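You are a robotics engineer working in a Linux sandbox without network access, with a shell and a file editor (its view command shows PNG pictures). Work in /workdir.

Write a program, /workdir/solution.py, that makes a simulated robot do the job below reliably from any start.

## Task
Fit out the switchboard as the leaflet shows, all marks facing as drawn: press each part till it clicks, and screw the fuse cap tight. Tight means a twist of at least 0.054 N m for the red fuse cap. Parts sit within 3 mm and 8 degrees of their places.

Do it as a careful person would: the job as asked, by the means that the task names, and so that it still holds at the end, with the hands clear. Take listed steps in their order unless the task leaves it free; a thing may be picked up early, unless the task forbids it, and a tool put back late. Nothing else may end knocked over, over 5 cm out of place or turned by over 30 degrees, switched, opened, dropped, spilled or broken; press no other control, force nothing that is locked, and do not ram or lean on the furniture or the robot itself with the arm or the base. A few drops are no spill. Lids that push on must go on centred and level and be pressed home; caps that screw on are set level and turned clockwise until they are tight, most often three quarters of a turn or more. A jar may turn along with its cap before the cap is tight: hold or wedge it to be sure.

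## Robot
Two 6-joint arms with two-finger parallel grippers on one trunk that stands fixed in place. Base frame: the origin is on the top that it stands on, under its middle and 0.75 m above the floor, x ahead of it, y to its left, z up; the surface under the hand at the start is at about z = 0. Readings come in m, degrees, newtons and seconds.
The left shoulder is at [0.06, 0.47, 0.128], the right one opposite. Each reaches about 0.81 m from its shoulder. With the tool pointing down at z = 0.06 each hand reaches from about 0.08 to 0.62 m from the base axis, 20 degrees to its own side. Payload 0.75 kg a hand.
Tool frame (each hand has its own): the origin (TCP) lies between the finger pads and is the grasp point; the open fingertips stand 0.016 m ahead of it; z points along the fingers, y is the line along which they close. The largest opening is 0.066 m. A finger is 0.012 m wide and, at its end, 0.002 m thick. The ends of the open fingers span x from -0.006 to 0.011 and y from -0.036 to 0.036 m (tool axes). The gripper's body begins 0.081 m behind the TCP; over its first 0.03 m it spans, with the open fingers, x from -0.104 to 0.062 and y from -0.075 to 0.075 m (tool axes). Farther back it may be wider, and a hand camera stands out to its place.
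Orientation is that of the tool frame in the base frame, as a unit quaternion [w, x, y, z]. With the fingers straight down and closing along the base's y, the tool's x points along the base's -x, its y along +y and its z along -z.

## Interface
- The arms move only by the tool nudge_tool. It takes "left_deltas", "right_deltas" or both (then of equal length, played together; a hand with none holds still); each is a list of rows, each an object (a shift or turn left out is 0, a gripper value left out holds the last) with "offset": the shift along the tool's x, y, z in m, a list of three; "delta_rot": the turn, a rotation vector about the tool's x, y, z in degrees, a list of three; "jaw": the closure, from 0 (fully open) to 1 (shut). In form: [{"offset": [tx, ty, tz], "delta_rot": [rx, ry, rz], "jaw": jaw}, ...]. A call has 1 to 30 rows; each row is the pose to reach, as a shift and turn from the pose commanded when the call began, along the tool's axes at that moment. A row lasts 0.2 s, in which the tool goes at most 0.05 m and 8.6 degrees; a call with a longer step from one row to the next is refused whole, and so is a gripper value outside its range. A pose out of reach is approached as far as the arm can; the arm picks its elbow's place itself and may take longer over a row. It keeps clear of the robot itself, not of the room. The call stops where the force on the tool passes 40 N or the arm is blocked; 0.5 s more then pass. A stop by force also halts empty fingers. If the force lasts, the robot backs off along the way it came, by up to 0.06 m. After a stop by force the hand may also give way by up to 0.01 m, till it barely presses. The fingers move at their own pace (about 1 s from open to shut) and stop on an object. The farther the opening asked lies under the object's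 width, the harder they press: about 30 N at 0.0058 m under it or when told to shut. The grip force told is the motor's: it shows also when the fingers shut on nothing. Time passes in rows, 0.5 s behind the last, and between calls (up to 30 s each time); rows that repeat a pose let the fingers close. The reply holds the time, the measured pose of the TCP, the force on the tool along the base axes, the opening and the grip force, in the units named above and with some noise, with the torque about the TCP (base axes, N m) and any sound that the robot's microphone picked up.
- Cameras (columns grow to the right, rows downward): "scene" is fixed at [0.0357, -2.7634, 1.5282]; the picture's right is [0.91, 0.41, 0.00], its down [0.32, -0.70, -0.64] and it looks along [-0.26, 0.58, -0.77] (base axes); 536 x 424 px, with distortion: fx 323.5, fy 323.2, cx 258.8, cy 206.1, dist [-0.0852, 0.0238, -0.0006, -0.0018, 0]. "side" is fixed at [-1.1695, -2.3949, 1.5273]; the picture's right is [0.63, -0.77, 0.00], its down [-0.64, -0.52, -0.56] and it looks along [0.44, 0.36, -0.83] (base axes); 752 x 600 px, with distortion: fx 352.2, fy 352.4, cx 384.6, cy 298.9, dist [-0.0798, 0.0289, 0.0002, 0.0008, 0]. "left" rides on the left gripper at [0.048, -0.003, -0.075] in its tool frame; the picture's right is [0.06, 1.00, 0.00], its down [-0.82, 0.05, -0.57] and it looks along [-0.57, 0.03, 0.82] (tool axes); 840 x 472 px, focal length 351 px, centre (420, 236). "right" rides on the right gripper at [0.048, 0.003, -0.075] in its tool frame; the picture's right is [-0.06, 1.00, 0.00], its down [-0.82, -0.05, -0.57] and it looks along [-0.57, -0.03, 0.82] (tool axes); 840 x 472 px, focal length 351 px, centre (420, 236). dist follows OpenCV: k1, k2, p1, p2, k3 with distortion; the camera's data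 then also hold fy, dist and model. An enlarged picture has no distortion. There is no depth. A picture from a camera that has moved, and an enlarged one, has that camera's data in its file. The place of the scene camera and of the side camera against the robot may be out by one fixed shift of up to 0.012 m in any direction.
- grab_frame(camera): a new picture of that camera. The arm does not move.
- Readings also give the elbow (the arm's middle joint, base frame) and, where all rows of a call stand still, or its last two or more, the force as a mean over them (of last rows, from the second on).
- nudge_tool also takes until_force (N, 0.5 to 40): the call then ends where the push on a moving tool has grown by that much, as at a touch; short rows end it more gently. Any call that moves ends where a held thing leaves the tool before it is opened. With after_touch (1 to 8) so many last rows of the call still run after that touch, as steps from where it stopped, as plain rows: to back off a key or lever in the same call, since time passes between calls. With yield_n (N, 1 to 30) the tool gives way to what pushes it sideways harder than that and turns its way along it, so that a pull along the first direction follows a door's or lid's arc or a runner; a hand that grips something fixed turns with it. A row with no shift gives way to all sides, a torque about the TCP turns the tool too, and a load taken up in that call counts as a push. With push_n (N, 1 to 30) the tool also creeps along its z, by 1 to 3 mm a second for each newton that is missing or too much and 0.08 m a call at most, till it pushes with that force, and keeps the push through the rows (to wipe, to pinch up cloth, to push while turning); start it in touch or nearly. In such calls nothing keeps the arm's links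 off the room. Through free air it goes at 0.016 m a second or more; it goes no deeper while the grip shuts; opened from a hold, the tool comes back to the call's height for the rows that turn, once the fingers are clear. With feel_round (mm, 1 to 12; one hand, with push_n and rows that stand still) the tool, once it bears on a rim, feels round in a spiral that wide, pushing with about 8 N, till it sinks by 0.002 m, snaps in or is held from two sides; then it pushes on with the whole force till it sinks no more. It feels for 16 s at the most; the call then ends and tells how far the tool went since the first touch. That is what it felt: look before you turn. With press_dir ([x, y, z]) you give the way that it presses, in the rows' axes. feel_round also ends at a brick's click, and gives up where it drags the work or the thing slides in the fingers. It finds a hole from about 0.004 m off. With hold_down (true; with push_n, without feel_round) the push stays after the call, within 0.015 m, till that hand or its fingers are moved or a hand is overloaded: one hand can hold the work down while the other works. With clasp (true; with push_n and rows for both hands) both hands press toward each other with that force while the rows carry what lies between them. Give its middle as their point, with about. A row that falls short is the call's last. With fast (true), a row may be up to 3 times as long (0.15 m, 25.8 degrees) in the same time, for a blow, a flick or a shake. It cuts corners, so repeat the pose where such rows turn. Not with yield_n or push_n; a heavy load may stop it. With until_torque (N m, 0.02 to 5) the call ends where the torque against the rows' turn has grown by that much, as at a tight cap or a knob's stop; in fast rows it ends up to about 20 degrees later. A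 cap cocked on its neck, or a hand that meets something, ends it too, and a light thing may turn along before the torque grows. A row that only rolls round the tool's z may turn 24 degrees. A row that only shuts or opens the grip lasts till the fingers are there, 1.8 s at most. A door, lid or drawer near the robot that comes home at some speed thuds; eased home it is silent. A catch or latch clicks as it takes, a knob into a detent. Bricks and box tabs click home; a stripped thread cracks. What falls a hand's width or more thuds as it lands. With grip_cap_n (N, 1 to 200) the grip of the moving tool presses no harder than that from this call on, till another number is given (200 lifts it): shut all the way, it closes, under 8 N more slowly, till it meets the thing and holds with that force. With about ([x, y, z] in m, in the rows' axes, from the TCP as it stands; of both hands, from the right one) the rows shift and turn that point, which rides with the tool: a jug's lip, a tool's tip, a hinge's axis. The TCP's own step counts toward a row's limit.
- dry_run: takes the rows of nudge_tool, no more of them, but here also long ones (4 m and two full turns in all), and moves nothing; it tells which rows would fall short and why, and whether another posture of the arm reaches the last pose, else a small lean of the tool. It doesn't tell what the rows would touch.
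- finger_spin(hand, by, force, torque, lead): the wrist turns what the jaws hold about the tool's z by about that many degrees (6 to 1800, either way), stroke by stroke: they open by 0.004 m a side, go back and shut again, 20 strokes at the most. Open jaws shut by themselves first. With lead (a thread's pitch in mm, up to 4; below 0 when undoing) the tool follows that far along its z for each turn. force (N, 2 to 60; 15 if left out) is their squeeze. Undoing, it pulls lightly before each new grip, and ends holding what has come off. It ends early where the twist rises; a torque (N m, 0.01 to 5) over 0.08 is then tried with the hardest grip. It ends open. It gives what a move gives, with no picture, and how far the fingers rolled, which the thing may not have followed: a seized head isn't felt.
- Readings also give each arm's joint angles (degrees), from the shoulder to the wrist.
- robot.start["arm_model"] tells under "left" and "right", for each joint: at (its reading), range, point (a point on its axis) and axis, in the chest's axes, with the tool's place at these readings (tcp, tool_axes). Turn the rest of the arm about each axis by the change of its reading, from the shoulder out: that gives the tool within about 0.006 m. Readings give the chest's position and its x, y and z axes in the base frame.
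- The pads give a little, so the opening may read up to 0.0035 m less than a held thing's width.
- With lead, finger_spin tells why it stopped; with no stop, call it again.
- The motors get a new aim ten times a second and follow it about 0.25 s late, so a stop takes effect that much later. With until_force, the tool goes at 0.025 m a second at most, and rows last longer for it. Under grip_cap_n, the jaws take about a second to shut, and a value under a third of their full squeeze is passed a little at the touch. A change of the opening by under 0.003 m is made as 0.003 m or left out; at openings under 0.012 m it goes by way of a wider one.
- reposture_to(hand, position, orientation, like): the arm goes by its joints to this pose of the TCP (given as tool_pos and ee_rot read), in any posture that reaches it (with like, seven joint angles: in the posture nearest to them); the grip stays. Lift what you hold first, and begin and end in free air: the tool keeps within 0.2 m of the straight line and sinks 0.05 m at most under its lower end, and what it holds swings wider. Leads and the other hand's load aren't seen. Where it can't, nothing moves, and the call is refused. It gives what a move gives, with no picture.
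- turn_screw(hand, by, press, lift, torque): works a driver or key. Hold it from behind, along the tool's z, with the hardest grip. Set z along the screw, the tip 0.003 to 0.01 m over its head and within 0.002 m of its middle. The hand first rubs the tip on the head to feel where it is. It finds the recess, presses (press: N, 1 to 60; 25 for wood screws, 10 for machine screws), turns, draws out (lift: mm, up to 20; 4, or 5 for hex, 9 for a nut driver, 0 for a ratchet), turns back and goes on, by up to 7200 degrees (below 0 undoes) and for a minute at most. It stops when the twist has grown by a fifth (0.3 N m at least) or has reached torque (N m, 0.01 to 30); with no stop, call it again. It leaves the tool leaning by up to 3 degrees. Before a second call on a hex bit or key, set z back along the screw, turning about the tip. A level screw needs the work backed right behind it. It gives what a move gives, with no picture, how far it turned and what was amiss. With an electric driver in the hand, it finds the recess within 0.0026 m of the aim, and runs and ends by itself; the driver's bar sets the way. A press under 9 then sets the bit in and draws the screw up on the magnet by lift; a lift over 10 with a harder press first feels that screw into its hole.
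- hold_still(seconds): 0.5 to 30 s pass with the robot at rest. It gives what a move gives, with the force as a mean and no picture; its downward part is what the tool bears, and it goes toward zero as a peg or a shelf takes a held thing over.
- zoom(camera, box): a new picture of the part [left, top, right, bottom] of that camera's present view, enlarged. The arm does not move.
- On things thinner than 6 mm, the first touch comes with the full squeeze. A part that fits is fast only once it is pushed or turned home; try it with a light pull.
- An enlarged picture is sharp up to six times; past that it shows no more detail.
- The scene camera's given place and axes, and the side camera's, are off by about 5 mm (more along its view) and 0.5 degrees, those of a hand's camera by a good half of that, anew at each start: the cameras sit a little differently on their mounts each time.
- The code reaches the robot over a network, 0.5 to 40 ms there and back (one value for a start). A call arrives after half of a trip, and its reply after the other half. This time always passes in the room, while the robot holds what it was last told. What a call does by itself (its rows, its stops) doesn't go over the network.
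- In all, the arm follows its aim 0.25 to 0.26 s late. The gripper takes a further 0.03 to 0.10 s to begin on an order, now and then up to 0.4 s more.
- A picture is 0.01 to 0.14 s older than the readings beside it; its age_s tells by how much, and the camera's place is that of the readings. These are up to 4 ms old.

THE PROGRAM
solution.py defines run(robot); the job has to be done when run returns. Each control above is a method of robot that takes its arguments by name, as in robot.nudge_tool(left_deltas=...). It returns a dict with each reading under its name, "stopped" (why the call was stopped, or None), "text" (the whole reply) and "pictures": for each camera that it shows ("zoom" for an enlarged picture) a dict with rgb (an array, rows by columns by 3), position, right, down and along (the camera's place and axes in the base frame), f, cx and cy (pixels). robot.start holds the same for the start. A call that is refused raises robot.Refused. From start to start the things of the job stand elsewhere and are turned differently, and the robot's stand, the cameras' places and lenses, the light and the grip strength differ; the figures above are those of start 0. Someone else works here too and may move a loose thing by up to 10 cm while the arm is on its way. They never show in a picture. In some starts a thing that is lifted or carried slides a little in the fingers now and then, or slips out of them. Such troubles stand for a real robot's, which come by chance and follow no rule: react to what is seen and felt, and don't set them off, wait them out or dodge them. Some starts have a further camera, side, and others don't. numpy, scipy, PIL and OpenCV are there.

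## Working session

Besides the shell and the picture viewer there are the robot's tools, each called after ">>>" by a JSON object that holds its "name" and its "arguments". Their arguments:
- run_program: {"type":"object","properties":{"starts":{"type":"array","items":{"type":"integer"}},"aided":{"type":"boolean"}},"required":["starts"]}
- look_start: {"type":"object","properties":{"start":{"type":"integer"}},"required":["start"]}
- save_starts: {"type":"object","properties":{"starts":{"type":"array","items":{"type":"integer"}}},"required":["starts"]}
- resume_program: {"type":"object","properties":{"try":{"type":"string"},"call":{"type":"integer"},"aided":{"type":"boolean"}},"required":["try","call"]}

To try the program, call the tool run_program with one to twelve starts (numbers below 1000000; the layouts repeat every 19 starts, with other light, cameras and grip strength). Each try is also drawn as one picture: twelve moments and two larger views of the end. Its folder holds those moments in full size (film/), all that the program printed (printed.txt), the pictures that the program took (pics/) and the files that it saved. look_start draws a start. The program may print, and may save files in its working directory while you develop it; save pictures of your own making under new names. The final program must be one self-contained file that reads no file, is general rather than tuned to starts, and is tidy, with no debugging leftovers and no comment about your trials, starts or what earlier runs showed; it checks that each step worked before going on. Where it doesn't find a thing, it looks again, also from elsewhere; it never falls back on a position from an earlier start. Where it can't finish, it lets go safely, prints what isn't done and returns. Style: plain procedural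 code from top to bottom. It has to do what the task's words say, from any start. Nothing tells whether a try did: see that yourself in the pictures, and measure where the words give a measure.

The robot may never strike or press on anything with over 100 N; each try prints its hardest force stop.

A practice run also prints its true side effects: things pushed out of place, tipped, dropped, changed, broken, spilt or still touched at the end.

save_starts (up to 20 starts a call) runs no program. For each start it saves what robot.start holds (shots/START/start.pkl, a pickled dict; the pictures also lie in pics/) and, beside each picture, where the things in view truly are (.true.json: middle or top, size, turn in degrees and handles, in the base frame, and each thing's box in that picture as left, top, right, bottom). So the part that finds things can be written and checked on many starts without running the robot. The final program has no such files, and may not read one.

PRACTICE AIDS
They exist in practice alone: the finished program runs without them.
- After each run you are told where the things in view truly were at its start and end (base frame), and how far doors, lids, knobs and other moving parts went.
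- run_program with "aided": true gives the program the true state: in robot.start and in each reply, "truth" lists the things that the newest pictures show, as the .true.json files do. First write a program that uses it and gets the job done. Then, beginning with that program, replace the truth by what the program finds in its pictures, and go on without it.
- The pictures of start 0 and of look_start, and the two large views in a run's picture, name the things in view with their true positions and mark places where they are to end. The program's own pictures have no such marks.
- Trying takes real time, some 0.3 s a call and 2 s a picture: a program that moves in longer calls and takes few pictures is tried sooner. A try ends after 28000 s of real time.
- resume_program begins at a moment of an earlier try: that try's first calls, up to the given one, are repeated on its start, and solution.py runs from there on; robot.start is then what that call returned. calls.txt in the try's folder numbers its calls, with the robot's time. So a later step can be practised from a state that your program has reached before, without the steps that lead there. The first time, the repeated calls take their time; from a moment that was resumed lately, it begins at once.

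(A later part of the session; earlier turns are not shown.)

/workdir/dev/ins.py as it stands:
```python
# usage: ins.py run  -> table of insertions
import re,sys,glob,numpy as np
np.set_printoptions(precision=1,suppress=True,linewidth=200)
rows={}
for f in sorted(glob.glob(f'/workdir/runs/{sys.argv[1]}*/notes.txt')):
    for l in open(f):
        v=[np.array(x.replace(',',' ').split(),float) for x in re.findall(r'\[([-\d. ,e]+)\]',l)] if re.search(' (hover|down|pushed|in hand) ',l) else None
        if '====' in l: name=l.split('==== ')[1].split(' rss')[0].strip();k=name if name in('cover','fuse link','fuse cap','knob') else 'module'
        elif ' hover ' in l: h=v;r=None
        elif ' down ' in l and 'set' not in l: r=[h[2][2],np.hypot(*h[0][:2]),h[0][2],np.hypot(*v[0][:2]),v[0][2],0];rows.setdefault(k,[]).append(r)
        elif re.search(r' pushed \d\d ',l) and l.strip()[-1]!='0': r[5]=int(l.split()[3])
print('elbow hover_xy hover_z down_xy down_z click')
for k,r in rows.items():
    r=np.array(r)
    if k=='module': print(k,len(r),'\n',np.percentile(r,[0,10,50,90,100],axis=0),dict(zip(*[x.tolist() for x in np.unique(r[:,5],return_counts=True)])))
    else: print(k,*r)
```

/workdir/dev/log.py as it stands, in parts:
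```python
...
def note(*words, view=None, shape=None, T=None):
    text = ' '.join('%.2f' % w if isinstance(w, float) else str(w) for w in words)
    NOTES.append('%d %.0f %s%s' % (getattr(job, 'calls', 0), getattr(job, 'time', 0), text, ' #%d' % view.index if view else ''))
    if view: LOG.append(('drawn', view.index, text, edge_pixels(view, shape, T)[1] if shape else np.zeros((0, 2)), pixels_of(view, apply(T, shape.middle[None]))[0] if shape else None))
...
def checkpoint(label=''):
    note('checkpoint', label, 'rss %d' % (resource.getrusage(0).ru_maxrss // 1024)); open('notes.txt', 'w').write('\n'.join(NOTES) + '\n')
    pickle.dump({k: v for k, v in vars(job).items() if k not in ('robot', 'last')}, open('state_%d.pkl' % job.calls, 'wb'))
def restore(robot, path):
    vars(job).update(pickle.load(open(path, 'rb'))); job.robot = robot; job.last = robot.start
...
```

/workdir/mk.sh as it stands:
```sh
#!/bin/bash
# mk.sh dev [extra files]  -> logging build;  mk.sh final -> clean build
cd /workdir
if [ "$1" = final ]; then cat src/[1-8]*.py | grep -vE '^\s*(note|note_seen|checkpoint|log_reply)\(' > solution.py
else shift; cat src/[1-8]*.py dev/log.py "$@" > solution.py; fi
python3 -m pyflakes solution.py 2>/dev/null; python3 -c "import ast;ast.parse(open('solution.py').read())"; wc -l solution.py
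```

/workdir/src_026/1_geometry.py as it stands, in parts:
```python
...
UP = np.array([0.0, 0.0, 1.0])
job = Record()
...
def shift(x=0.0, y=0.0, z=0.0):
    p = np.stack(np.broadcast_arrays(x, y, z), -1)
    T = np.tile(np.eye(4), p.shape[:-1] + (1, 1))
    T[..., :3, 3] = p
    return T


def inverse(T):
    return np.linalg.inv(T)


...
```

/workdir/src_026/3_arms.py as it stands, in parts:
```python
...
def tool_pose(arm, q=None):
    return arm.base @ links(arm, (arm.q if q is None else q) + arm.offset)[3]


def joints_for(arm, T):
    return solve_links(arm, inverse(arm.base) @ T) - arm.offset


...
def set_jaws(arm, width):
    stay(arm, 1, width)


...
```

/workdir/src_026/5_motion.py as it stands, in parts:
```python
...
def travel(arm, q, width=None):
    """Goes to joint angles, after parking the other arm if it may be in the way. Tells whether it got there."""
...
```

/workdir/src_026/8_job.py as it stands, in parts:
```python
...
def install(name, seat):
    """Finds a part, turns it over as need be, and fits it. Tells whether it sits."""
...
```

>>> {"name": "run_program", "arguments": {"starts": [132,133,134,135,136,137,138,139,140,141,142,143]}}

```text
start 132: the program ran to its end; ended at 1792 s after 889 calls; force stops 0; side effects: none; picture: runs/026_start132/film.png
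truly, at the start (base frame, m): white switch middle [0.217, -0.149, 0.023], turned 55.0 degrees; white switch middle [0.269, -0.101, 0.023], turned 93.0 degrees; white switch middle [0.4, -0.33, 0.023], turned -42.0 degrees; white switch middle [0.241, -0.24, 0.023], turned -119.0 degrees; white switch middle [0.439, -0.08, 0.029], turned -93.0 degrees; white switch middle [0.389, -0.143, 0.023], turned 8.0 degrees; fan regulator middle [0.471, -0.019, 0.032], turned -153.0 degrees; orange pilot lamp middle [0.456, -0.319, 0.023], turned 129.0 degrees; black fuse holder middle [0.217, -0.312, 0.023], turned -144.0 degrees; grey blank middle [0.489, -0.13, 0.023], turned -74.0 degrees; green bell push middle [0.458, -0.242, 0.023], turned -147.0 degrees; blue charging port middle [0.533, -0.199, 0.016], turned 0.0 degrees; red switch middle [0.341, -0.051, 0.023], turned -54.0 degrees; three-pin outlet middle [0.48, 0.108, 0.027], turned -41.0 degrees; gold cover frame middle [0.394, 0.395, 0.03], turned -90.0 degrees; red fuse cap middle [0.19, 0.367, 0.01], turned 102.0 degrees
truly, at the end (base frame, m): white switch middle [0.374, 0.121, 0.056], turned -90.0 degrees; white switch middle [0.374, 0.166, 0.056], turned -90.0 degrees; white switch middle [0.374, 0.076, 0.056], turned -90.0 degrees; white switch middle [0.374, 0.098, 0.056], turned -90.0 degrees; white switch middle [0.374, 0.189, 0.056], turned -90.0 degrees; white switch middle [0.374, 0.144, 0.056], turned -90.0 degrees; fan regulator middle [0.373, 0.042, 0.058], turned -90.0 degrees; orange pilot lamp middle [0.296, 0.189, 0.054], turned 90.0 degrees; black fuse holder middle [0.295, 0.166, 0.057], turned -92.0 degrees; grey blank middle [0.296, 0.144, 0.054], turned 90.0 degrees; green bell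 push middle [0.296, 0.121, 0.054], turned -90.0 degrees; blue charging port middle [0.296, 0.098, 0.054], turned 90.0 degrees; red switch middle [0.296, 0.076, 0.056], turned -90.0 degrees; three-pin outlet middle [0.295, 0.042, 0.053], turned -90.0 degrees; gold cover frame middle [0.334, 0.11, 0.06], turned -90.0 degrees; red fuse cap middle [0.295, 0.166, 0.081], turned -46.0 degrees
All parts are fitted and the fuse cap is tight.

start 133: the program ran to its end; ended at 1743 s after 866 calls; force stops 0; side effects: none; picture: runs/026_start133/film.png
truly, at the start (base frame, m): white switch middle [0.483, -0.247, 0.023], turned -61.0 degrees; white switch middle [0.38, -0.336, 0.023], turned 68.0 degrees; white switch middle [0.456, -0.447, 0.018], turned -107.0 degrees; white switch middle [0.292, -0.426, 0.023], turned -15.0 degrees; white switch middle [0.417, -0.149, 0.023], turned 34.0 degrees; white switch middle [0.539, -0.312, 0.011], turned 2.0 degrees; fan regulator middle [0.479, 0.06, 0.032], turned -88.0 degrees; orange pilot lamp middle [0.208, -0.245, 0.023], turned -143.0 degrees; black fuse holder middle [0.53, -0.399, 0.017], turned 0.0 degrees; grey blank middle [0.316, -0.227, 0.023], turned 36.0 degrees; green bell push middle [0.188, -0.367, 0.018], turned -165.0 degrees; blue charging port middle [0.394, -0.231, 0.023], turned -176.0 degrees; red switch middle [0.352, -0.161, 0.023], turned 154.0 degrees; three-pin outlet middle [0.462, -0.01, 0.027], turned 155.0 degrees; gold cover frame middle [0.394, 0.295, 0.03], turned -90.0 degrees; red fuse cap middle [0.272, 0.355, 0.022], turned 112.0 degrees
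truly, at the end (base frame, m): ceramic fuse link middle [0.295, 0.067, 0.073], turned -102.0 degrees; white switch middle [0.374, 0.066, 0.056], turned -90.0 degrees; white switch middle [0.374, 0.021, 0.056], turned -90.0 degrees; white switch middle [0.374, -0.024, 0.056], turned -90.0 degrees; white switch middle [0.374, -0.001, 0.056], turned -90.0 degrees; white switch middle [0.374, 0.089, 0.056], turned -90.0 degrees; white switch middle [0.374, 0.044, 0.056], turned -90.0 degrees; fan regulator middle [0.373, -0.058, 0.058], turned -90.0 degrees; orange pilot lamp middle [0.296, 0.089, 0.054], turned -90.0 degrees; black fuse holder middle [0.296, 0.067, 0.058], turned 88.0 degrees; grey blank middle [0.296, 0.044, 0.054], turned -90.0 degrees; green bell push middle [0.295, 0.021, 0.055], turned 90.0 degrees; blue charging port middle [0.296, -0.001, 0.054], turned 90.0 degrees; red switch middle [0.296, -0.024, 0.055], turned -91.0 degrees; three-pin outlet middle [0.295, -0.058, 0.053], turned -91.0 degrees; gold cover frame middle [0.334, 0.01, 0.06], turned -90.0 degrees
All parts are fitted and the fuse cap is tight.

start 134: the program ran to its end; ended at 2022 s after 1032 calls; force stops 0; side effects: none; picture: runs/026_start134/film.png
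truly, at the start (base frame, m): ceramic fuse link middle [0.264, 0.185, 0.028], turned -90.0 degrees; white switch middle [0.491, -0.291, 0.023], turned 6.0 degrees; white switch middle [0.208, -0.249, 0.023], turned -41.0 degrees; white switch middle [0.262, -0.146, 0.023], turned -63.0 degrees; white switch middle [0.549, -0.381, 0.015], turned -1.0 degrees; white switch middle [0.483, -0.018, 0.023], turned -178.0 degrees; white switch middle [0.456, -0.421, 0.023], turned 108.0 degrees; fan regulator middle [0.459, 0.113, 0.032], turned -34.0 degrees; orange pilot lamp middle [0.314, -0.233, 0.023], turned -136.0 degrees; black fuse holder middle [0.469, -0.37, 0.023], turned -56.0 degrees; grey blank middle [0.291, -0.348, 0.023], turned 91.0 degrees; green bell push middle [0.322, -0.405, 0.023], turned -38.0 degrees; blue charging port middle [0.395, -0.429, 0.023], turned -157.0 degrees; red switch middle [0.338, -0.153, 0.023], turned -37.0 degrees; three-pin outlet middle [0.466, -0.089, 0.027], turned 18.0 degrees; gold cover frame middle [0.394, 0.295, 0.03], turned -90.0 degrees
truly, at the end (base frame, m): ceramic fuse link middle [0.295, 0.067, 0.073], turned -82.0 degrees; white switch middle [0.373, 0.021, 0.056], turned -90.0 degrees; white switch middle [0.373, 0.043, 0.056], turned -90.0 degrees; white switch middle [0.373, 0.088, 0.056], turned -90.0 degrees; white switch middle [0.373, -0.025, 0.056], turned -90.0 degrees; white switch middle [0.373, 0.066, 0.056], turned -90.0 degrees; white switch middle [0.373, -0.002, 0.056], turned -89.0 degrees; fan regulator middle [0.373, -0.058, 0.058], turned -90.0 degrees; orange pilot lamp middle [0.295, 0.089, 0.054], turned -90.0 degrees; black fuse holder middle [0.295, 0.066, 0.057], turned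 88.0 degrees; grey blank middle [0.295, 0.043, 0.054], turned -90.0 degrees; green bell push middle [0.295, 0.021, 0.054], turned 90.0 degrees; blue charging port middle [0.295, -0.002, 0.054], turned 90.0 degrees; red switch middle [0.295, -0.024, 0.055], turned -90.0 degrees; three-pin outlet middle [0.295, -0.058, 0.053], turned -90.0 degrees; gold cover frame middle [0.334, 0.009, 0.06], turned -90.0 degrees
All parts are fitted and the fuse cap is tight.

start 135: the program ran to its end; ended at 2090 s after 1061 calls; force stops 0; side effects: none; picture: runs/026_start135/film.png
truly, at the start (base frame, m): ceramic fuse link middle [0.264, 0.285, 0.028], turned -90.0 degrees; white switch middle [0.365, -0.233, 0.023], turned 22.0 degrees; white switch middle [0.19, -0.308, 0.018], turned 180.0 degrees; white switch middle [0.277, -0.326, 0.023], turned 73.0 degrees; white switch middle [0.219, -0.048, 0.023], turned 81.0 degrees; white switch middle [0.482, -0.063, 0.023], turned 173.0 degrees; white switch middle [0.333, -0.315, 0.023], turned -25.0 degrees; fan regulator middle [0.472, 0.214, 0.032], turned 14.0 degrees; orange pilot lamp middle [0.48, -0.325, 0.023], turned 62.0 degrees; black fuse holder middle [0.217, -0.106, 0.023], turned -127.0 degrees; grey blank middle [0.413, -0.321, 0.023], turned 34.0 degrees; green bell push middle [0.523, -0.205, 0.02], turned -11.0 degrees; blue charging port middle [0.279, -0.13, 0.023], turned -88.0 degrees; red switch middle [0.359, -0.08, 0.029], turned 89.0 degrees; three-pin outlet middle [0.471, 0.014, 0.027], turned -169.0 degrees; gold cover frame middle [0.394, 0.395, 0.03], turned -90.0 degrees
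truly, at the end (base frame, m): white switch middle [0.374, 0.075, 0.056], turned -90.0 degrees; white switch middle [0.374, 0.143, 0.056], turned -90.0 degrees; white switch middle [0.374, 0.098, 0.056], turned -90.0 degrees; white switch middle [0.374, 0.166, 0.056], turned -90.0 degrees; white switch middle [0.374, 0.188, 0.056], turned -90.0 degrees; white switch middle [0.374, 0.12, 0.056], turned -90.0 degrees; fan regulator middle [0.374, 0.041, 0.058], turned -90.0 degrees; orange pilot lamp middle [0.296, 0.188, 0.054], turned -90.0 degrees; black fuse holder middle [0.296, 0.166, 0.057], turned -92.0 degrees; grey blank middle [0.296, 0.143, 0.054], turned 90.0 degrees; green bell push middle [0.296, 0.12, 0.055], turned 90.0 degrees; blue charging port middle [0.296, 0.098, 0.054], turned -90.0 degrees; red switch middle [0.296, 0.075, 0.055], turned -90.0 degrees; three-pin outlet middle [0.296, 0.041, 0.053], turned -90.0 degrees; gold cover frame middle [0.335, 0.109, 0.06], turned -90.0 degrees; red fuse cap middle [0.296, 0.166, 0.081], turned -98.0 degrees
All parts are fitted and the fuse cap is tight.

start 136: the program ran to its end; ended at 1870 s after 936 calls; force stops 0; side effects: none; picture: runs/026_start136/film.png
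truly, at the start (base frame, m): ceramic fuse link middle [0.264, 0.285, 0.028], turned -90.0 degrees; white switch middle [0.354, -0.288, 0.023], turned -107.0 degrees; white switch middle [0.24, -0.046, 0.023], turned 179.0 degrees; white switch middle [0.511, -0.192, 0.023], turned -12.0 degrees; white switch middle [0.343, -0.124, 0.023], turned -130.0 degrees; white switch middle [0.408, -0.08, 0.023], turned -164.0 degrees; white switch middle [0.454, -0.136, 0.023], turned 19.0 degrees; fan regulator middle [0.455, 0.123, 0.032], turned -90.0 degrees; orange pilot lamp middle [0.186, -0.092, 0.011], turned -179.0 degrees; black fuse holder middle [0.381, -0.176, 0.023], turned 89.0 degrees; grey blank middle [0.256, -0.32, 0.023], turned 59.0 degrees; green bell push middle [0.287, -0.274, 0.023], turned 97.0 degrees; blue charging port middle [0.505, -0.272, 0.023], turned 95.0 degrees; red switch middle [0.332, -0.055, 0.023], turned 1.0 degrees; three-pin outlet middle [0.465, 0.001, 0.027], turned 179.0 degrees; gold cover frame middle [0.394, 0.395, 0.03], turned -90.0 degrees
truly, at the end (base frame, m): white switch middle [0.374, 0.076, 0.056], turned -90.0 degrees; white switch middle [0.373, 0.144, 0.056], turned -90.0 degrees; white switch middle [0.374, 0.098, 0.056], turned -90.0 degrees; white switch middle [0.373, 0.189, 0.056], turned -90.0 degrees; white switch middle [0.374, 0.121, 0.056], turned -90.0 degrees; white switch middle [0.374, 0.166, 0.056], turned -90.0 degrees; fan regulator middle [0.374, 0.042, 0.058], turned -89.0 degrees; orange pilot lamp middle [0.296, 0.189, 0.054], turned -90.0 degrees; black fuse holder middle [0.296, 0.166, 0.057], turned -92.0 degrees; grey blank middle [0.296, 0.144, 0.054], turned -90.0 degrees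; green bell push middle [0.296, 0.121, 0.055], turned -90.0 degrees; blue charging port middle [0.296, 0.098, 0.054], turned -90.0 degrees; red switch middle [0.296, 0.076, 0.056], turned -90.0 degrees; three-pin outlet middle [0.296, 0.042, 0.053], turned -90.0 degrees; gold cover frame middle [0.334, 0.11, 0.06], turned 90.0 degrees; red fuse cap middle [0.296, 0.166, 0.081], turned -57.0 degrees
All parts are fitted and the fuse cap is tight.

start 137: the program ran to its end; ended at 1911 s after 966 calls; force stops 0; side effects: none; picture: runs/026_start137/film.png
truly, at the start (base frame, m): white switch middle [0.498, -0.311, 0.023], turned -173.0 degrees; white switch middle [0.312, -0.157, 0.023], turned -147.0 degrees; white switch middle [0.277, -0.346, 0.023], turned -94.0 degrees; white switch middle [0.184, -0.102, 0.015], turned 168.0 degrees; white switch middle [0.48, 0.016, 0.023], turned -12.0 degrees; white switch middle [0.37, -0.218, 0.023], turned -6.0 degrees; fan regulator middle [0.454, 0.135, 0.032], turned 170.0 degrees; orange pilot lamp middle [0.306, -0.427, 0.023], turned -64.0 degrees; grey blank middle [0.241, -0.207, 0.023], turned 2.0 degrees; green bell push middle [0.543, -0.399, 0.016], turned 16.0 degrees; red switch middle [0.381, -0.146, 0.023], turned 160.0 degrees; gold cover frame middle [0.394, 0.295, 0.03], turned -90.0 degrees; red fuse cap middle [0.283, 0.378, 0.022], turned 176.0 degrees; teak switchboard case middle [0.334, 0.01, 0.034], turned -90.0 degrees; switchboard job board middle [0.359, 0.01, 0.016], turned -90.0 degrees; switchboard leaflet middle [0.621, 0.01, 0.133], turned -90.0 degrees
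truly, at the end (base frame, m): ceramic fuse link middle [0.295, 0.067, 0.072], turned -89.0 degrees; white switch middle [0.374, 0.021, 0.056], turned -90.0 degrees; white switch middle [0.374, 0.067, 0.056], turned -90.0 degrees; white switch middle [0.374, -0.001, 0.056], turned -90.0 degrees; white switch middle [0.374, -0.024, 0.056], turned -90.0 degrees; white switch middle [0.374, 0.089, 0.056], turned -90.0 degrees; white switch middle [0.374, 0.044, 0.056], turned -90.0 degrees; fan regulator middle [0.374, -0.058, 0.058], turned -90.0 degrees; orange pilot lamp middle [0.296, 0.089, 0.054], turned 90.0 degrees; black fuse holder middle [0.296, 0.067, 0.057], turned -92.0 degrees; grey blank middle [0.296, 0.044, 0.054], turned -90.0 degrees; green bell push middle [0.296, 0.021, 0.054], turned -90.0 degrees; blue charging port middle [0.296, -0.001, 0.054], turned -90.0 degrees; red switch middle [0.296, -0.024, 0.056], turned -90.0 degrees; three-pin outlet middle [0.296, -0.058, 0.053], turned -90.0 degrees; gold cover frame middle [0.335, 0.01, 0.06], turned -90.0 degrees
truly, parts that move: mailer left outer wall turns from 90 (shut) to 0 (open) degrees: 0 at the start, 0 to 0 on the way, 0 at the end
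All parts are fitted and the fuse cap is tight.

start 138: the program ran to its end; ended at 1646 s after 835 calls; force stops 0; side effects: none; picture: runs/026_start138/film.png
truly, at the start (base frame, m): ceramic fuse link middle [0.264, 0.285, 0.028], turned -90.0 degrees; white switch middle [0.206, 0.062, 0.023], turned -81.0 degrees; white switch middle [0.254, -0.343, 0.016], turned -89.0 degrees; white switch middle [0.486, -0.209, 0.023], turned -52.0 degrees; white switch middle [0.207, -0.11, 0.022], turned -179.0 degrees; white switch middle [0.459, -0.079, 0.023], turned -21.0 degrees; white switch middle [0.425, -0.191, 0.023], turned 165.0 degrees; fan regulator middle [0.479, 0.16, 0.032], turned -88.0 degrees; orange pilot lamp middle [0.331, -0.323, 0.023], turned -161.0 degrees; black fuse holder middle [0.274, -0.266, 0.023], turned -117.0 degrees; grey blank middle [0.209, -0.228, 0.023], turned 37.0 degrees; green bell push middle [0.28, -0.157, 0.023], turned -106.0 degrees; blue charging port middle [0.497, -0.138, 0.023], turned 117.0 degrees; red switch middle [0.375, -0.111, 0.023], turned -37.0 degrees; three-pin outlet middle [0.463, 0.08, 0.027], turned 72.0 degrees; gold cover frame middle [0.394, 0.395, 0.03], turned -90.0 degrees
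truly, at the end (base frame, m): white switch middle [0.374, 0.188, 0.056], turned -90.0 degrees; white switch middle [0.374, 0.075, 0.056], turned -90.0 degrees; white switch middle [0.374, 0.098, 0.056], turned -90.0 degrees; white switch middle [0.374, 0.166, 0.055], turned -90.0 degrees; white switch middle [0.374, 0.143, 0.056], turned -90.0 degrees; white switch middle [0.374, 0.121, 0.056], turned -90.0 degrees; fan regulator middle [0.374, 0.041, 0.058], turned -90.0 degrees; orange pilot lamp middle [0.296, 0.188, 0.054], turned -90.0 degrees; black fuse holder middle [0.296, 0.166, 0.057], turned -92.0 degrees; grey blank middle [0.296, 0.143, 0.054], turned 90.0 degrees; green bell push middle [0.296, 0.121, 0.055], turned -90.0 degrees; blue charging port middle [0.296, 0.098, 0.054], turned -90.0 degrees; red switch middle [0.296, 0.075, 0.056], turned -90.0 degrees; three-pin outlet middle [0.296, 0.041, 0.053], turned -90.0 degrees; gold cover frame middle [0.334, 0.109, 0.06], turned -90.0 degrees; red fuse cap middle [0.296, 0.166, 0.081], turned -11.0 degrees
All parts are fitted and the fuse cap is tight.

start 139: the program ran to its end; ended at 1768 s after 883 calls; force stops 0; side effects: none; picture: runs/026_start139/film.png
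truly, at the start (base frame, m): white switch middle [0.183, -0.037, 0.017], turned -178.0 degrees; white switch middle [0.186, -0.121, 0.016], turned 167.0 degrees; white switch middle [0.501, -0.223, 0.023], turned 37.0 degrees; white switch middle [0.408, -0.125, 0.023], turned -82.0 degrees; white switch middle [0.473, -0.093, 0.023], turned 14.0 degrees; white switch middle [0.297, -0.134, 0.023], turned -80.0 degrees; fan regulator middle [0.467, 0.133, 0.032], turned -22.0 degrees; orange pilot lamp middle [0.509, -0.299, 0.023], turned -145.0 degrees; black fuse holder middle [0.343, -0.258, 0.023], turned 27.0 degrees; grey blank middle [0.275, -0.321, 0.023], turned -23.0 degrees; green bell push middle [0.27, -0.049, 0.023], turned -155.0 degrees; blue charging port middle [0.437, -0.314, 0.023], turned -15.0 degrees; red switch middle [0.335, -0.058, 0.023], turned 7.0 degrees; three-pin outlet middle [0.46, 0.029, 0.027], turned 55.0 degrees; gold cover frame middle [0.394, 0.395, 0.03], turned -90.0 degrees; red fuse cap middle [0.191, 0.313, 0.01], turned -87.0 degrees
truly, at the end (base frame, m): white switch middle [0.374, 0.189, 0.056], turned -90.0 degrees; white switch middle [0.374, 0.076, 0.055], turned -90.0 degrees; white switch middle [0.374, 0.098, 0.056], turned -90.0 degrees; white switch middle [0.374, 0.143, 0.055], turned -90.0 degrees; white switch middle [0.374, 0.166, 0.055], turned -90.0 degrees; white switch middle [0.374, 0.121, 0.055], turned -90.0 degrees; fan regulator middle [0.374, 0.042, 0.058], turned -90.0 degrees; orange pilot lamp middle [0.296, 0.189, 0.054], turned -90.0 degrees; black fuse holder middle [0.296, 0.166, 0.057], turned -92.0 degrees; grey blank middle [0.296, 0.143, 0.054], turned -90.0 degrees; green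 bell push middle [0.296, 0.121, 0.054], turned -90.0 degrees; blue charging port middle [0.296, 0.098, 0.054], turned -90.0 degrees; red switch middle [0.296, 0.076, 0.056], turned -90.0 degrees; three-pin outlet middle [0.296, 0.042, 0.053], turned -90.0 degrees; gold cover frame middle [0.335, 0.109, 0.06], turned -90.0 degrees; red fuse cap middle [0.296, 0.166, 0.08], turned -23.0 degrees
All parts are fitted and the fuse cap is tight.

start 140: the program ran to its end; ended at 1737 s after 881 calls; force stops 0; side effects: none; picture: runs/026_start140/film.png
truly, at the start (base frame, m): white switch middle [0.219, -0.121, 0.023], turned -30.0 degrees; white switch middle [0.315, -0.279, 0.023], turned 24.0 degrees; white switch middle [0.212, -0.252, 0.023], turned 145.0 degrees; white switch middle [0.287, -0.356, 0.023], turned 88.0 degrees; white switch middle [0.461, -0.163, 0.023], turned -17.0 degrees; white switch middle [0.229, -0.356, 0.023], turned -82.0 degrees; fan regulator middle [0.459, 0.134, 0.032], turned 112.0 degrees; black fuse holder middle [0.402, -0.358, 0.023], turned -116.0 degrees; grey blank middle [0.471, -0.41, 0.023], turned 33.0 degrees; green bell push middle [0.271, -0.41, 0.023], turned -163.0 degrees; blue charging port middle [0.473, -0.261, 0.023], turned -171.0 degrees; red switch middle [0.345, -0.206, 0.023], turned -172.0 degrees; three-pin outlet middle [0.479, -0.04, 0.027], turned -3.0 degrees; gold cover frame middle [0.394, 0.295, 0.03], turned -90.0 degrees; red fuse cap middle [0.272, 0.378, 0.022], turned -16.0 degrees; blue regulator knob middle [0.21, 0.324, 0.02], turned 96.0 degrees
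truly, at the end (base frame, m): ceramic fuse link middle [0.295, 0.067, 0.073], turned -96.0 degrees; white switch middle [0.373, 0.089, 0.056], turned -90.0 degrees; white switch middle [0.373, 0.021, 0.056], turned -90.0 degrees; white switch middle [0.373, 0.044, 0.056], turned -90.0 degrees; white switch middle [0.373, -0.024, 0.056], turned -90.0 degrees; white switch middle [0.373, 0.066, 0.055], turned -90.0 degrees; white switch middle [0.373, -0.001, 0.056], turned -90.0 degrees; fan regulator middle [0.373, -0.058, 0.058], turned -90.0 degrees; orange pilot lamp middle [0.295, 0.089, 0.054], turned 90.0 degrees; black fuse holder middle [0.295, 0.067, 0.057], turned -92.0 degrees; grey blank middle [0.295, 0.044, 0.054], turned -90.0 degrees; green bell push middle [0.295, 0.021, 0.055], turned -90.0 degrees; blue charging port middle [0.295, -0.001, 0.054], turned -90.0 degrees; red switch middle [0.295, -0.024, 0.056], turned -90.0 degrees; three-pin outlet middle [0.295, -0.058, 0.053], turned -90.0 degrees; gold cover frame middle [0.334, 0.01, 0.06], turned -90.0 degrees
All parts are fitted and the fuse cap is tight.

start 141: the program ran to its end; ended at 1835 s after 910 calls; force stops 0; side effects: none; picture: runs/026_start141/film.png
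truly, at the start (base frame, m): white switch middle [0.24, -0.399, 0.016], turned -68.0 degrees; white switch middle [0.17, -0.238, 0.015], turned 169.0 degrees; white switch middle [0.503, -0.293, 0.023], turned 120.0 degrees; white switch middle [0.421, -0.282, 0.023], turned 111.0 degrees; white switch middle [0.454, -0.076, 0.023], turned -28.0 degrees; white switch middle [0.332, -0.232, 0.023], turned 108.0 degrees; fan regulator middle [0.462, 0.156, 0.032], turned -59.0 degrees; orange pilot lamp middle [0.331, -0.318, 0.023], turned 38.0 degrees; black fuse holder middle [0.526, -0.349, 0.015], turned 0.0 degrees; grey blank middle [0.408, -0.185, 0.023], turned 97.0 degrees; green bell push middle [0.218, -0.319, 0.023], turned -120.0 degrees; blue charging port middle [0.479, -0.207, 0.023], turned -68.0 degrees; red switch middle [0.354, -0.095, 0.023], turned 77.0 degrees; three-pin outlet middle [0.479, 0.01, 0.027], turned -3.0 degrees; gold cover frame middle [0.394, 0.345, 0.03], turned -90.0 degrees; red fuse cap middle [0.224, 0.04, 0.022], turned 169.0 degrees
truly, at the end (base frame, m): white switch middle [0.374, 0.048, 0.055], turned -90.0 degrees; white switch middle [0.374, 0.025, 0.055], turned -90.0 degrees; white switch middle [0.374, 0.07, 0.055], turned -90.0 degrees; white switch middle [0.374, 0.093, 0.055], turned -90.0 degrees; white switch middle [0.374, 0.138, 0.056], turned -90.0 degrees; white switch middle [0.374, 0.116, 0.055], turned -90.0 degrees; fan regulator middle [0.374, -0.009, 0.058], turned -90.0 degrees; orange pilot lamp middle [0.296, 0.138, 0.054], turned -90.0 degrees; black fuse holder middle [0.296, 0.116, 0.057], turned -92.0 degrees; grey blank middle [0.296, 0.093, 0.054], turned -90.0 degrees; green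 bell push middle [0.296, 0.07, 0.055], turned -90.0 degrees; blue charging port middle [0.296, 0.048, 0.054], turned 90.0 degrees; red switch middle [0.296, 0.025, 0.055], turned -90.0 degrees; three-pin outlet middle [0.296, -0.009, 0.053], turned -90.0 degrees; gold cover frame middle [0.335, 0.059, 0.06], turned -90.0 degrees; red fuse cap middle [0.295, 0.116, 0.081], turned -54.0 degrees
All parts are fitted and the fuse cap is tight.

start 142: the program ran to its end; ended at 1740 s after 889 calls; force stops 0; side effects: none; picture: runs/026_start142/film.png
truly, at the start (base frame, m): white switch middle [0.316, -0.14, 0.023], turned -122.0 degrees; white switch middle [0.527, -0.143, 0.018], turned -16.0 degrees; white switch middle [0.425, -0.077, 0.023], turned -93.0 degrees; white switch middle [0.492, -0.344, 0.016], turned -91.0 degrees; fan regulator middle [0.466, 0.241, 0.032], turned -178.0 degrees; black fuse holder middle [0.518, -0.285, 0.021], turned 0.0 degrees; green bell push middle [0.381, -0.353, 0.011], turned -85.0 degrees; blue charging port middle [0.439, -0.14, 0.027], turned -89.0 degrees; red switch middle [0.359, -0.08, 0.029], turned 89.0 degrees; three-pin outlet middle [0.451, 0.099, 0.027], turned -83.0 degrees; gold cover frame middle [0.394, 0.395, 0.03], turned -90.0 degrees; teak switchboard case middle [0.334, 0.11, 0.034], turned -90.0 degrees; switchboard job board middle [0.359, 0.11, 0.016], turned -90.0 degrees; switchboard leaflet middle [0.63, 0.123, 0.133], turned -91.0 degrees
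truly, at the end (base frame, m): white switch middle [0.374, 0.121, 0.056], turned -90.0 degrees; white switch middle [0.373, 0.144, 0.056], turned -90.0 degrees; white switch middle [0.373, 0.166, 0.056], turned -90.0 degrees; white switch middle [0.373, 0.098, 0.055], turned -90.0 degrees; white switch middle [0.373, 0.189, 0.056], turned -90.0 degrees; white switch middle [0.373, 0.076, 0.055], turned -90.0 degrees; fan regulator middle [0.373, 0.042, 0.058], turned -90.0 degrees; orange pilot lamp middle [0.295, 0.189, 0.054], turned -90.0 degrees; black fuse holder middle [0.295, 0.166, 0.057], turned -92.0 degrees; grey blank middle [0.295, 0.144, 0.054], turned -90.0 degrees; green bell push middle [0.295, 0.121, 0.055], turned -90.0 degrees; blue charging port middle [0.295, 0.098, 0.054], turned 90.0 degrees; red switch middle [0.295, 0.076, 0.056], turned -90.0 degrees; three-pin outlet middle [0.295, 0.042, 0.053], turned -90.0 degrees; gold cover frame middle [0.334, 0.11, 0.06], turned -90.0 degrees; red fuse cap middle [0.295, 0.166, 0.081], turned -62.0 degrees
All parts are fitted and the fuse cap is tight.

start 143: the program ran to its end; ended at 1721 s after 881 calls; force stops 0; side effects: none; picture: runs/026_start143/film.png
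truly, at the start (base frame, m): white switch middle [0.501, -0.34, 0.023], turned -131.0 degrees; white switch middle [0.528, -0.406, 0.018], turned 0.0 degrees; white switch middle [0.282, -0.233, 0.023], turned -61.0 degrees; white switch middle [0.488, -0.163, 0.023], turned 6.0 degrees; white switch middle [0.265, -0.34, 0.023], turned -29.0 degrees; fan regulator middle [0.461, 0.04, 0.032], turned -42.0 degrees; orange pilot lamp middle [0.187, -0.089, 0.017], turned -164.0 degrees; black fuse holder middle [0.341, -0.406, 0.023], turned 141.0 degrees; grey blank middle [0.455, -0.41, 0.023], turned 20.0 degrees; blue charging port middle [0.421, -0.237, 0.023], turned 24.0 degrees; red switch middle [0.359, -0.18, 0.029], turned 89.0 degrees; three-pin outlet middle [0.469, 0.133, 0.027], turned -55.0 degrees; gold cover frame middle [0.394, 0.295, 0.03], turned -90.0 degrees; red fuse cap middle [0.188, 0.169, 0.01], turned 148.0 degrees; blue regulator knob middle [0.249, 0.267, 0.02], turned 85.0 degrees; teak switchboard case middle [0.334, 0.01, 0.034], turned -90.0 degrees
truly, at the end (base frame, m): ceramic fuse link middle [0.295, 0.066, 0.073], turned -106.0 degrees; white switch middle [0.374, -0.001, 0.056], turned -90.0 degrees; white switch middle [0.374, 0.044, 0.056], turned -90.0 degrees; white switch middle [0.374, 0.021, 0.056], turned -90.0 degrees; white switch middle [0.374, 0.066, 0.056], turned -90.0 degrees; white switch middle [0.374, 0.089, 0.056], turned -90.0 degrees; white switch middle [0.374, -0.024, 0.056], turned -90.0 degrees; fan regulator middle [0.374, -0.058, 0.058], turned -90.0 degrees; orange pilot lamp middle [0.296, 0.089, 0.053], turned -90.0 degrees; black fuse holder middle [0.295, 0.066, 0.057], turned 88.0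 degrees; grey blank middle [0.296, 0.044, 0.054], turned -90.0 degrees; green bell push middle [0.296, 0.021, 0.055], turned -90.0 degrees; blue charging port middle [0.296, -0.002, 0.054], turned 90.0 degrees; red switch middle [0.296, -0.024, 0.056], turned -90.0 degrees; three-pin outlet middle [0.296, -0.058, 0.053], turned -89.0 degrees; gold cover frame middle [0.334, 0.01, 0.06], turned -90.0 degrees
All parts are fitted and the fuse cap is tight.
```

```bash
cd /workdir; cat dev/finals.py; python3 dev/finals.py 026; for f in runs/026_*/notes.txt; do grep -H '!!' $f | grep -v "felt" | sed 's/runs.026_start//; s/.notes.txt//' | cut -c1-150; done; python3 dev/ins.py 026 | head -12; grep -h " twist " runs/026_*/notes.txt | cut -c1-90
```

```text
# usage: finals.py run -> v/a.jpg with the last two 'final' pictures of every start
import sys, pickle, glob, cv2, numpy as np
ims = []
for f in sorted(glob.glob(f'/workdir/runs/{sys.argv[1]}*/log.pkl')):
    L = pickle.load(open(f, 'rb'))
    for e in L:
        if e[0] == 'drawn' and e[2] == 'final':
            im = cv2.imdecode(L[e[1]][2]['rgb'], 1)[:, 150:690]
            im = np.ascontiguousarray(cv2.resize(im, (324, 283), interpolation=cv2.INTER_AREA)[::-1, ::-1])
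            cv2.putText(im, f.split('start')[1][:3], (3, 15), 0, 0.55, (0, 255, 255), 2); ims.append(im)
cols = 4 if len(ims) <= 16 else 6
while len(ims) % cols: ims.append(ims[0] * 0)
cv2.imwrite('/workdir/v/a.jpg', np.vstack([np.hstack(ims[i:i + cols]) for i in range(0, len(ims), cols)]), [1, 88])
132:853 1725    !! nudge_tool stopped in row 14 (left hand): the torque grew by the amount asked; the commanded pose is now the measured one []
133:752 1506    !! nudge_tool stopped in row 5 (left hand): it sank and bears again, or is held from two sides; the commanded pose is now th ['the lef
134:826 1609    !! nudge_tool stopped in row 4 (left hand): the held thing left the tool; the commanded pose is now the measured one []
134:826 1609    !! dropped cover [-1.1 -1.7 92.6]
134:867 1693    !! nudge_tool stopped in row 5 (left hand): it sank and bears again, or is held from two sides; the commanded pose is now th ['the lef
134:924 1820    !! nudge_tool stopped in row 5 (left hand): it sank and bears again, or is held from two sides; the commanded pose is now th ['the lef
135:296 622    !! nudge_tool stopped in row 19 (left hand): the held thing left the tool; the commanded pose is now the measured one []
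135:296 622    !! travel fell short [-0.2  0.1 -0.4 -0.1  0.1 -0.1]
135:299 627    !! dropped white switch [-170.9   24.7   60.4]
135:630 1279    !! nudge_tool stopped in row 16 (left hand): the held thing left the tool; the commanded pose is now the measured one []
135:630 1279    !! travel fell short [ 0.1 -0.2 -0.1 -0.2  0.  -0. ]
135:633 1283    !! dropped blank [-166.7   24.1   63.2]
135:647 1316    !! grasp failed
135:877 1744    !! nudge_tool stopped in row 7 (left hand): the held thing left the tool; the commanded pose is now the measured one []
135:877 1744    !! dropped cover [ 59.6 282.5  89.3]
135:1037 2051    !! nudge_tool stopped in row 5 (left hand): it sank and bears again, or is held from two sides; the commanded pose is now th ['the le
137:839 1630    !! nudge_tool stopped in row 5 (left hand): it sank and bears again, or is held from two sides; the commanded pose is now th ['the lef
137:948 1874    !! nudge_tool stopped in row 5 (right hand): it sank and bears again, or is held from two sides; the commanded pose is now t ['the rig
138:794 1571    !! nudge_tool stopped in row 13 (left hand): the torque grew by the amount asked; the commanded pose is now the measured one []
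138:817 1614    !! nudge_tool stopped in row 5 (left hand): it sank and bears again, or is held from two sides; the commanded pose is now th ['the lef
139:738 1419    !! nudge_tool None ['the left tool went since the first touch: [-0.0001, 0.0003, -0.0019]']
140:727 1423    !! nudge_tool stopped in row 7 (left hand): the held thing left the tool; the commanded pose is now the measured one []
140:727 1423    !! dropped cover [ 60.6 282.3  90.6]
140:826 1629    !! nudge_tool stopped in row 13 (left hand): the torque grew by the amount asked; the commanded pose is now the measured one []
141:22 38    !! sight dropped [ 0.5  1.7  5.1  4.5  1.8  2.5  8.1  1.4 10.2] [  0.2  -0.8  -0.1   0.1   3.9   2.4  10.2 -24.4  -2.2   0.5   0.6  -0.7 
141:863 1755    !! nudge_tool stopped in row 14 (left hand): the torque grew by the amount asked; the commanded pose is now the measured one []
142:503 990    !! grasp failed
143:823 1612    !! nudge_tool stopped in row 14 (left hand): the torque grew by the amount asked; the commanded pose is now the measured one []
elbow hover_xy hover_z down_xy down_z click
module 168 
 [[ 43.9   0.   -2.6   0.    5.1   0. ]
 [ 50.5   0.2  -0.8   0.2   7.3   0. ]
 [ 74.9   0.4  -0.    0.5   9.5  19. ]
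 [ 99.1   0.9   0.7   0.9  11.3  19. ]
 [108.7   2.3   2.9   1.4  12.7  27. ]] {0.0: 24, 19.0: 140, 27.0: 4}
cover [85.9  0.1 -0.6  0.3 -0.8  0. ] [52.8  0.5  0.5  0.2 -1.   0. ] [87.4  0.4  0.8  0.1  0.1  0. ] [85.2  0.5  0.4  0.4 -0.8  0. ] [56.2  0.4  0.   1.1 -0.4  0. ] [86.1  0.5 -0.5  0.9 -0.6  0. ] [87.5  1.7 -0.4  0.2 -0.2  0. ] [57.2  0.4  0.4  0.6  0.4  0. ] [75.6  0.4  0.3  0.7 -0.9  0. ] [86.2  0.5  0.2  0.9 -0.8  0. ] [54.4  0.4  0.3  1.1  0.4  0. ]
fuse link [100.9   0.8  -0.5   0.4  -0.2   0. ] [74.   0.5  0.7  2.7 15.   0. ] [76.2  0.4  0.7  2.6 17.8  0. ] [100.9   0.4  -0.8   0.4   0.    0. ] [99.   0.4 -0.3  0.6  1.5  0. ] [75.8  0.4 -0.3  3.  15.3  0. ] [99.4  0.6 -0.1  0.6  1.   0. ] [105.    0.4  -0.8   6.7  15.4   0. ] [110.9   0.2  -0.9   0.3   0.4   0. ] [76.6  0.4  0.3  0.2  1.9  0. ] [90.9  0.8  0.4  1.1  2.6  0. ] [100.9   0.6  -0.    0.6   0.4   0. ] [77.   0.4  0.8  1.   2.   0. ]
fuse cap [99.4  0.1 -0.5  0.1  1.1  0. ] [74.3  0.3  0.6  0.9  0.8  0. ] [68.3  0.2 -0.2  0.6  3.9  0. ] [100.9   0.1  -0.5   0.6   0.6   0. ] [98.2  0.4  0.1  0.1  0.3  0. ] [76.8  0.3  0.6  0.4  1.   0. ] [94.6  0.1  0.5  0.3  1.2  0. ] [101.    0.3   0.1   0.5  -0.3   0. ] [77.6  1.5 -1.2  0.6  0.8  0. ] [91.4  0.6 -0.   0.6 -0.   0. ] [99.8  0.3 -0.1  0.1  0.8  0. ] [74.9  0.4  0.4  0.4  1.5  0. ]
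knob [56.   0.6  0.2  0.1  1.7  0. ] [61.2  0.2  0.5  0.3  2.1  0. ] [74.5  0.8  0.5  0.9  0.2  0. ] [58.8  1.7 -0.4  0.2  1.2  0. ] [54.8  0.3 -0.1  0.3  6.1  0. ] [53.9  0.2  0.   0.5  1.6  0. ] [62.2  0.5  0.2  1.3  7.4  0. ] [53.9  0.1  0.   0.6  6.5  0. ] [57.7  0.4  0.2  0.5  2.1  0. ] [61.   0.4 -0.7  0.5  2.1  0. ] [47.1  0.7  1.   0.3 -0.5  0. ] [52.   0.5 -0.   0.5  2.6  0. ] [60.9  0.5  0.9  0.4  1.3  0. ]
855 1728 twist 160.36 [ -3. -12.  24.] [-1.3 -0.5  0. ] 18.60
805 1630 twist 162.78 [ 5.  4. 25.] [ 1.5 -3.1  0.5] 18.40
948 1888 twist 157.60 [-15.  -9.  36.] [ 1.  -1.8  0.5] 18.20
989 1972 twist 162.90 [ 2.  3. 40.] [ 0.9 -2.4 -0.5] 18.20
898 1800 twist 161.54 [ 7.  6. 31.] [ 0.4 -0.8  1.7] 18.30
909 1795 twist 163.06 [ 9.  2. 33.] [ 0.6 -1.5 -0.4] 18.60
796 1574 twist 151.11 [-15.  -7.  32.] [-0.7  0.8  0.1] 18.40
831 1671 twist 161.97 [ 7.  5. 28.] [ 0.7 -3.4  2.3] 18.40
828 1632 twist 154.22 [ 3. 12. 20.] [ 2.  -4.  -0.3] 18.20
865 1758 twist 158.77 [10.  9. 23.] [ 1.7 -3.   2. ] 18.60
853 1676 twist 161.61 [-17.  -4.  33.] [-1.9  1.6 -0.2] 18.30
825 1615 twist 157.15 [-1. -5. 17.] [ 1.6 -2.2  0.5] 18.20
```

View /workdir/v/a.jpg

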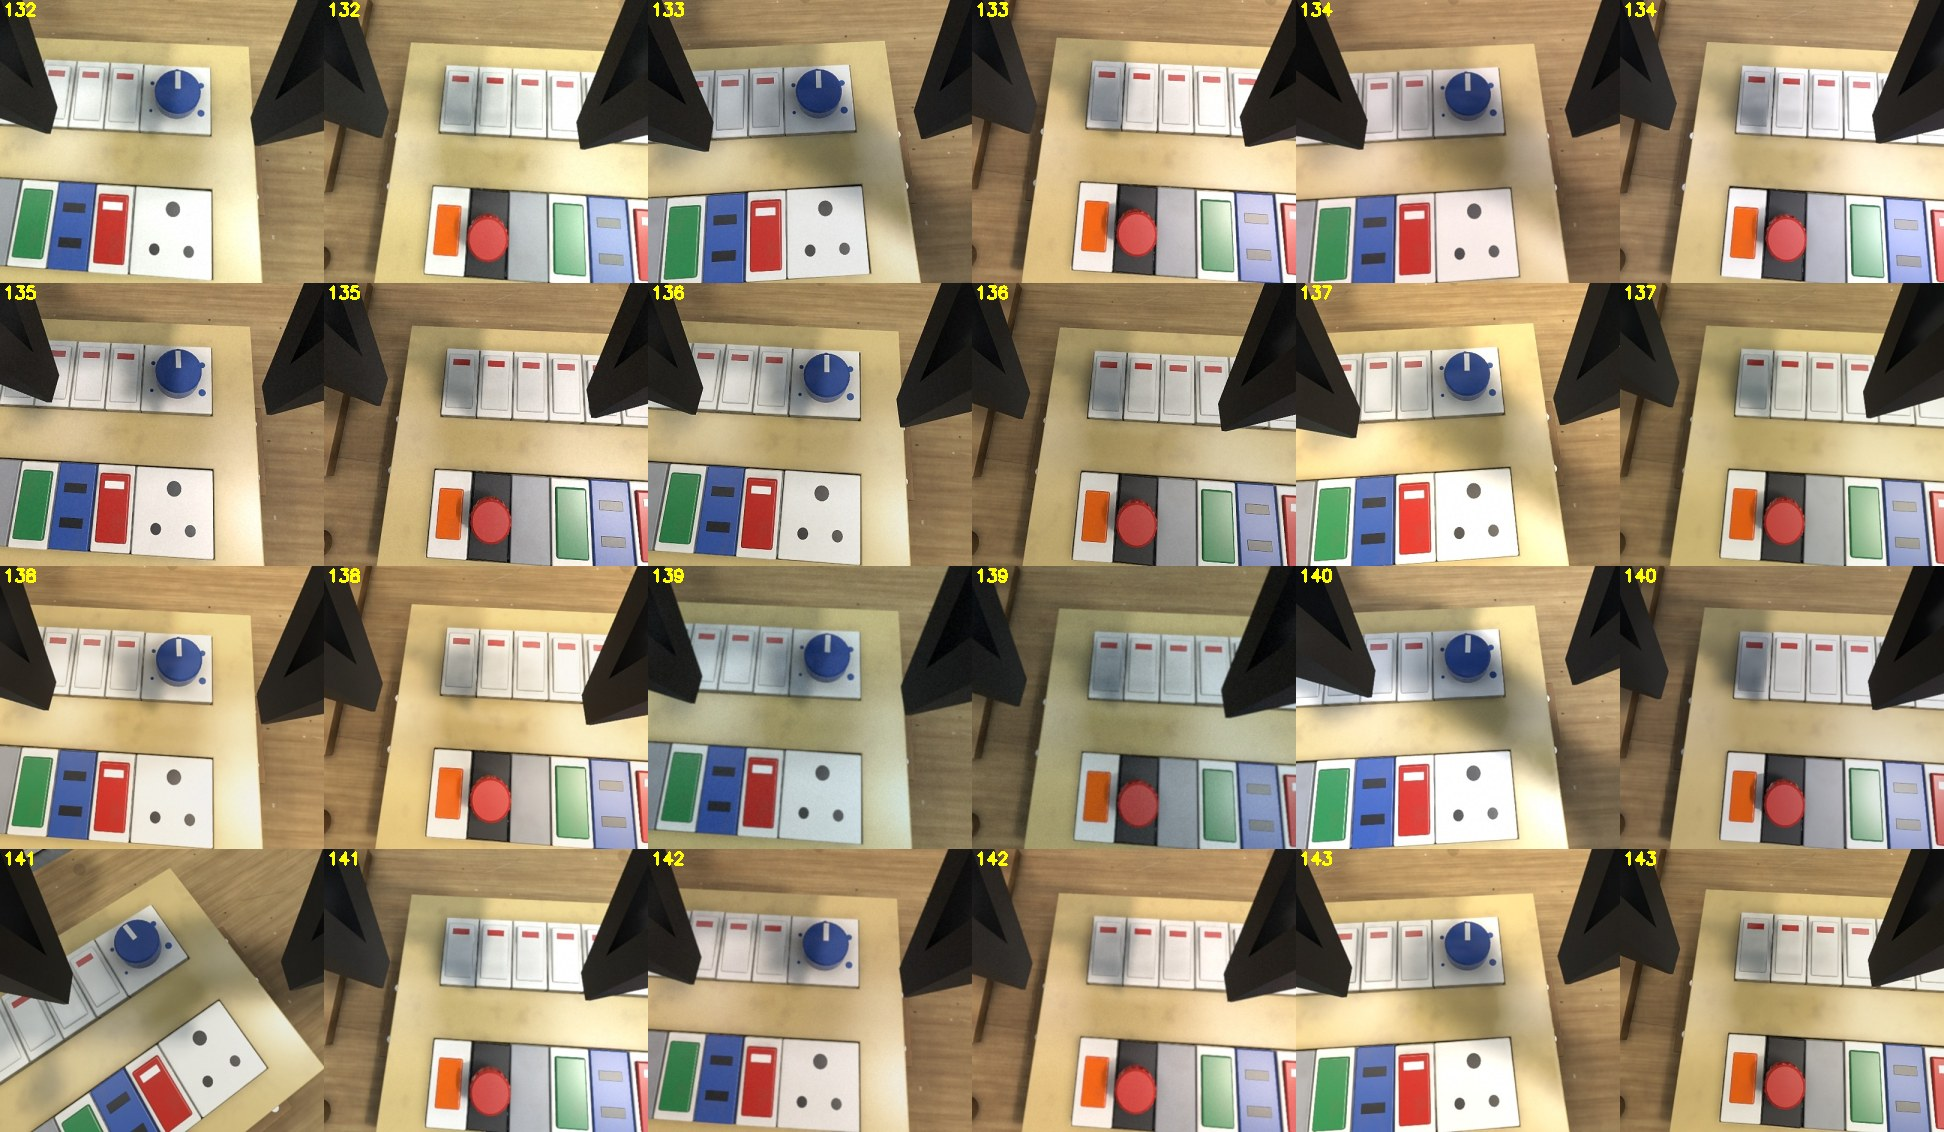

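```bash
cd /workdir; cat > dev/x11.py <<'E'


# stress test: drops link, cap and knob (resume at the cover's checkpoint)
STATE = '/workdir/runs/024_start120/state_702.pkl'
DROPS = {n: [(0, 0, 0), (-15, 45, 12), None] for n in ('fuse link', 'fuse cap', 'knob')}
_lower_in = lower_in
def lower_in(move, high, low, aim, blocked):
    arm = move.arm
    if not DROPS.get(arm.held.name): return _lower_in(move, high, low, aim, blocked)
    d = DROPS[arm.held.name].pop(0)
    if d: travel(arm, joints_for(arm, shift(d[0], d[1], d[2] + high) @ job.case @ move.seat @ inverse(arm.in_hand)))
    note('   !! INJECT drop', arm.held.name, (tool_pose(arm) @ arm.in_hand)[:3, 3]); checkpoint('drop')
    set_jaws(arm, arm.width + 8); arm.grip = 200
    return None
def _run(robot):
    restore(robot, STATE); job.calls = 702
    while job.steps:
        if not install(*job.steps[0]): note('   !! GAVE UP', job.steps[0][0]); print('gave up', job.steps[0][0])
        del job.steps[0]
    print(DROPS)
E
./mk.sh dev dev/x11.py
```

```text
1922 solution.py
```

>>> {"name": "resume_program", "arguments": {"try": "024_start120", "call": 702}}

```text
start 120: the program ran to its end; ended at 4460 s after 1872 calls; force stops 0; side effects: none; picture: runs/027_start120/film.png
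truly, at the start (base frame, m): ceramic fuse link middle [0.264, 0.285, 0.028], turned -90.0 degrees; white switch middle [0.183, -0.037, 0.017], turned -178.0 degrees; white switch middle [0.186, -0.121, 0.016], turned 167.0 degrees; white switch middle [0.502, -0.223, 0.023], turned 37.0 degrees; white switch middle [0.408, -0.125, 0.023], turned -82.0 degrees; white switch middle [0.473, -0.093, 0.023], turned 14.0 degrees; white switch middle [0.298, -0.134, 0.023], turned -80.0 degrees; fan regulator middle [0.467, 0.133, 0.032], turned -22.0 degrees; orange pilot lamp middle [0.509, -0.298, 0.023], turned -145.0 degrees; black fuse holder middle [0.343, -0.258, 0.023], turned 27.0 degrees; grey blank middle [0.275, -0.321, 0.023], turned -23.0 degrees; green bell push middle [0.27, -0.049, 0.023], turned -155.0 degrees; blue charging port middle [0.437, -0.314, 0.023], turned -15.0 degrees; red switch middle [0.335, -0.058, 0.023], turned 8.0 degrees; three-pin outlet middle [0.46, 0.029, 0.027], turned 55.0 degrees; gold cover frame middle [0.394, 0.395, 0.03], turned -90.0 degrees
truly, at the end (base frame, m): ceramic fuse link middle [0.299, 0.208, 0.07], turned -134.0 degrees; white switch middle [0.374, 0.188, 0.055], turned -90.0 degrees; white switch middle [0.374, 0.075, 0.055], turned -90.0 degrees; white switch middle [0.374, 0.098, 0.055], turned -90.0 degrees; white switch middle [0.374, 0.121, 0.056], turned -90.0 degrees; white switch middle [0.374, 0.166, 0.056], turned -90.0 degrees; white switch middle [0.374, 0.143, 0.056], turned -90.0 degrees; fan regulator middle [0.374, 0.042, 0.058], turned -90.0 degrees; orange pilot lamp middle [0.296, 0.188, 0.054], turned -90.0 degrees; black fuse holder middle [0.295, 0.166, 0.057], turned -90.0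 degrees; grey blank middle [0.296, 0.143, 0.054], turned 90.0 degrees; green bell push middle [0.296, 0.12, 0.055], turned -90.0 degrees; blue charging port middle [0.296, 0.098, 0.054], turned -90.0 degrees; red switch middle [0.296, 0.075, 0.055], turned -89.0 degrees; three-pin outlet middle [0.296, 0.041, 0.053], turned -90.0 degrees; gold cover frame middle [0.335, 0.109, 0.06], turned -90.0 degrees
gave up fuse link
gave up fuse cap
{'fuse link': [None], 'fuse cap': [], 'knob': []}
```

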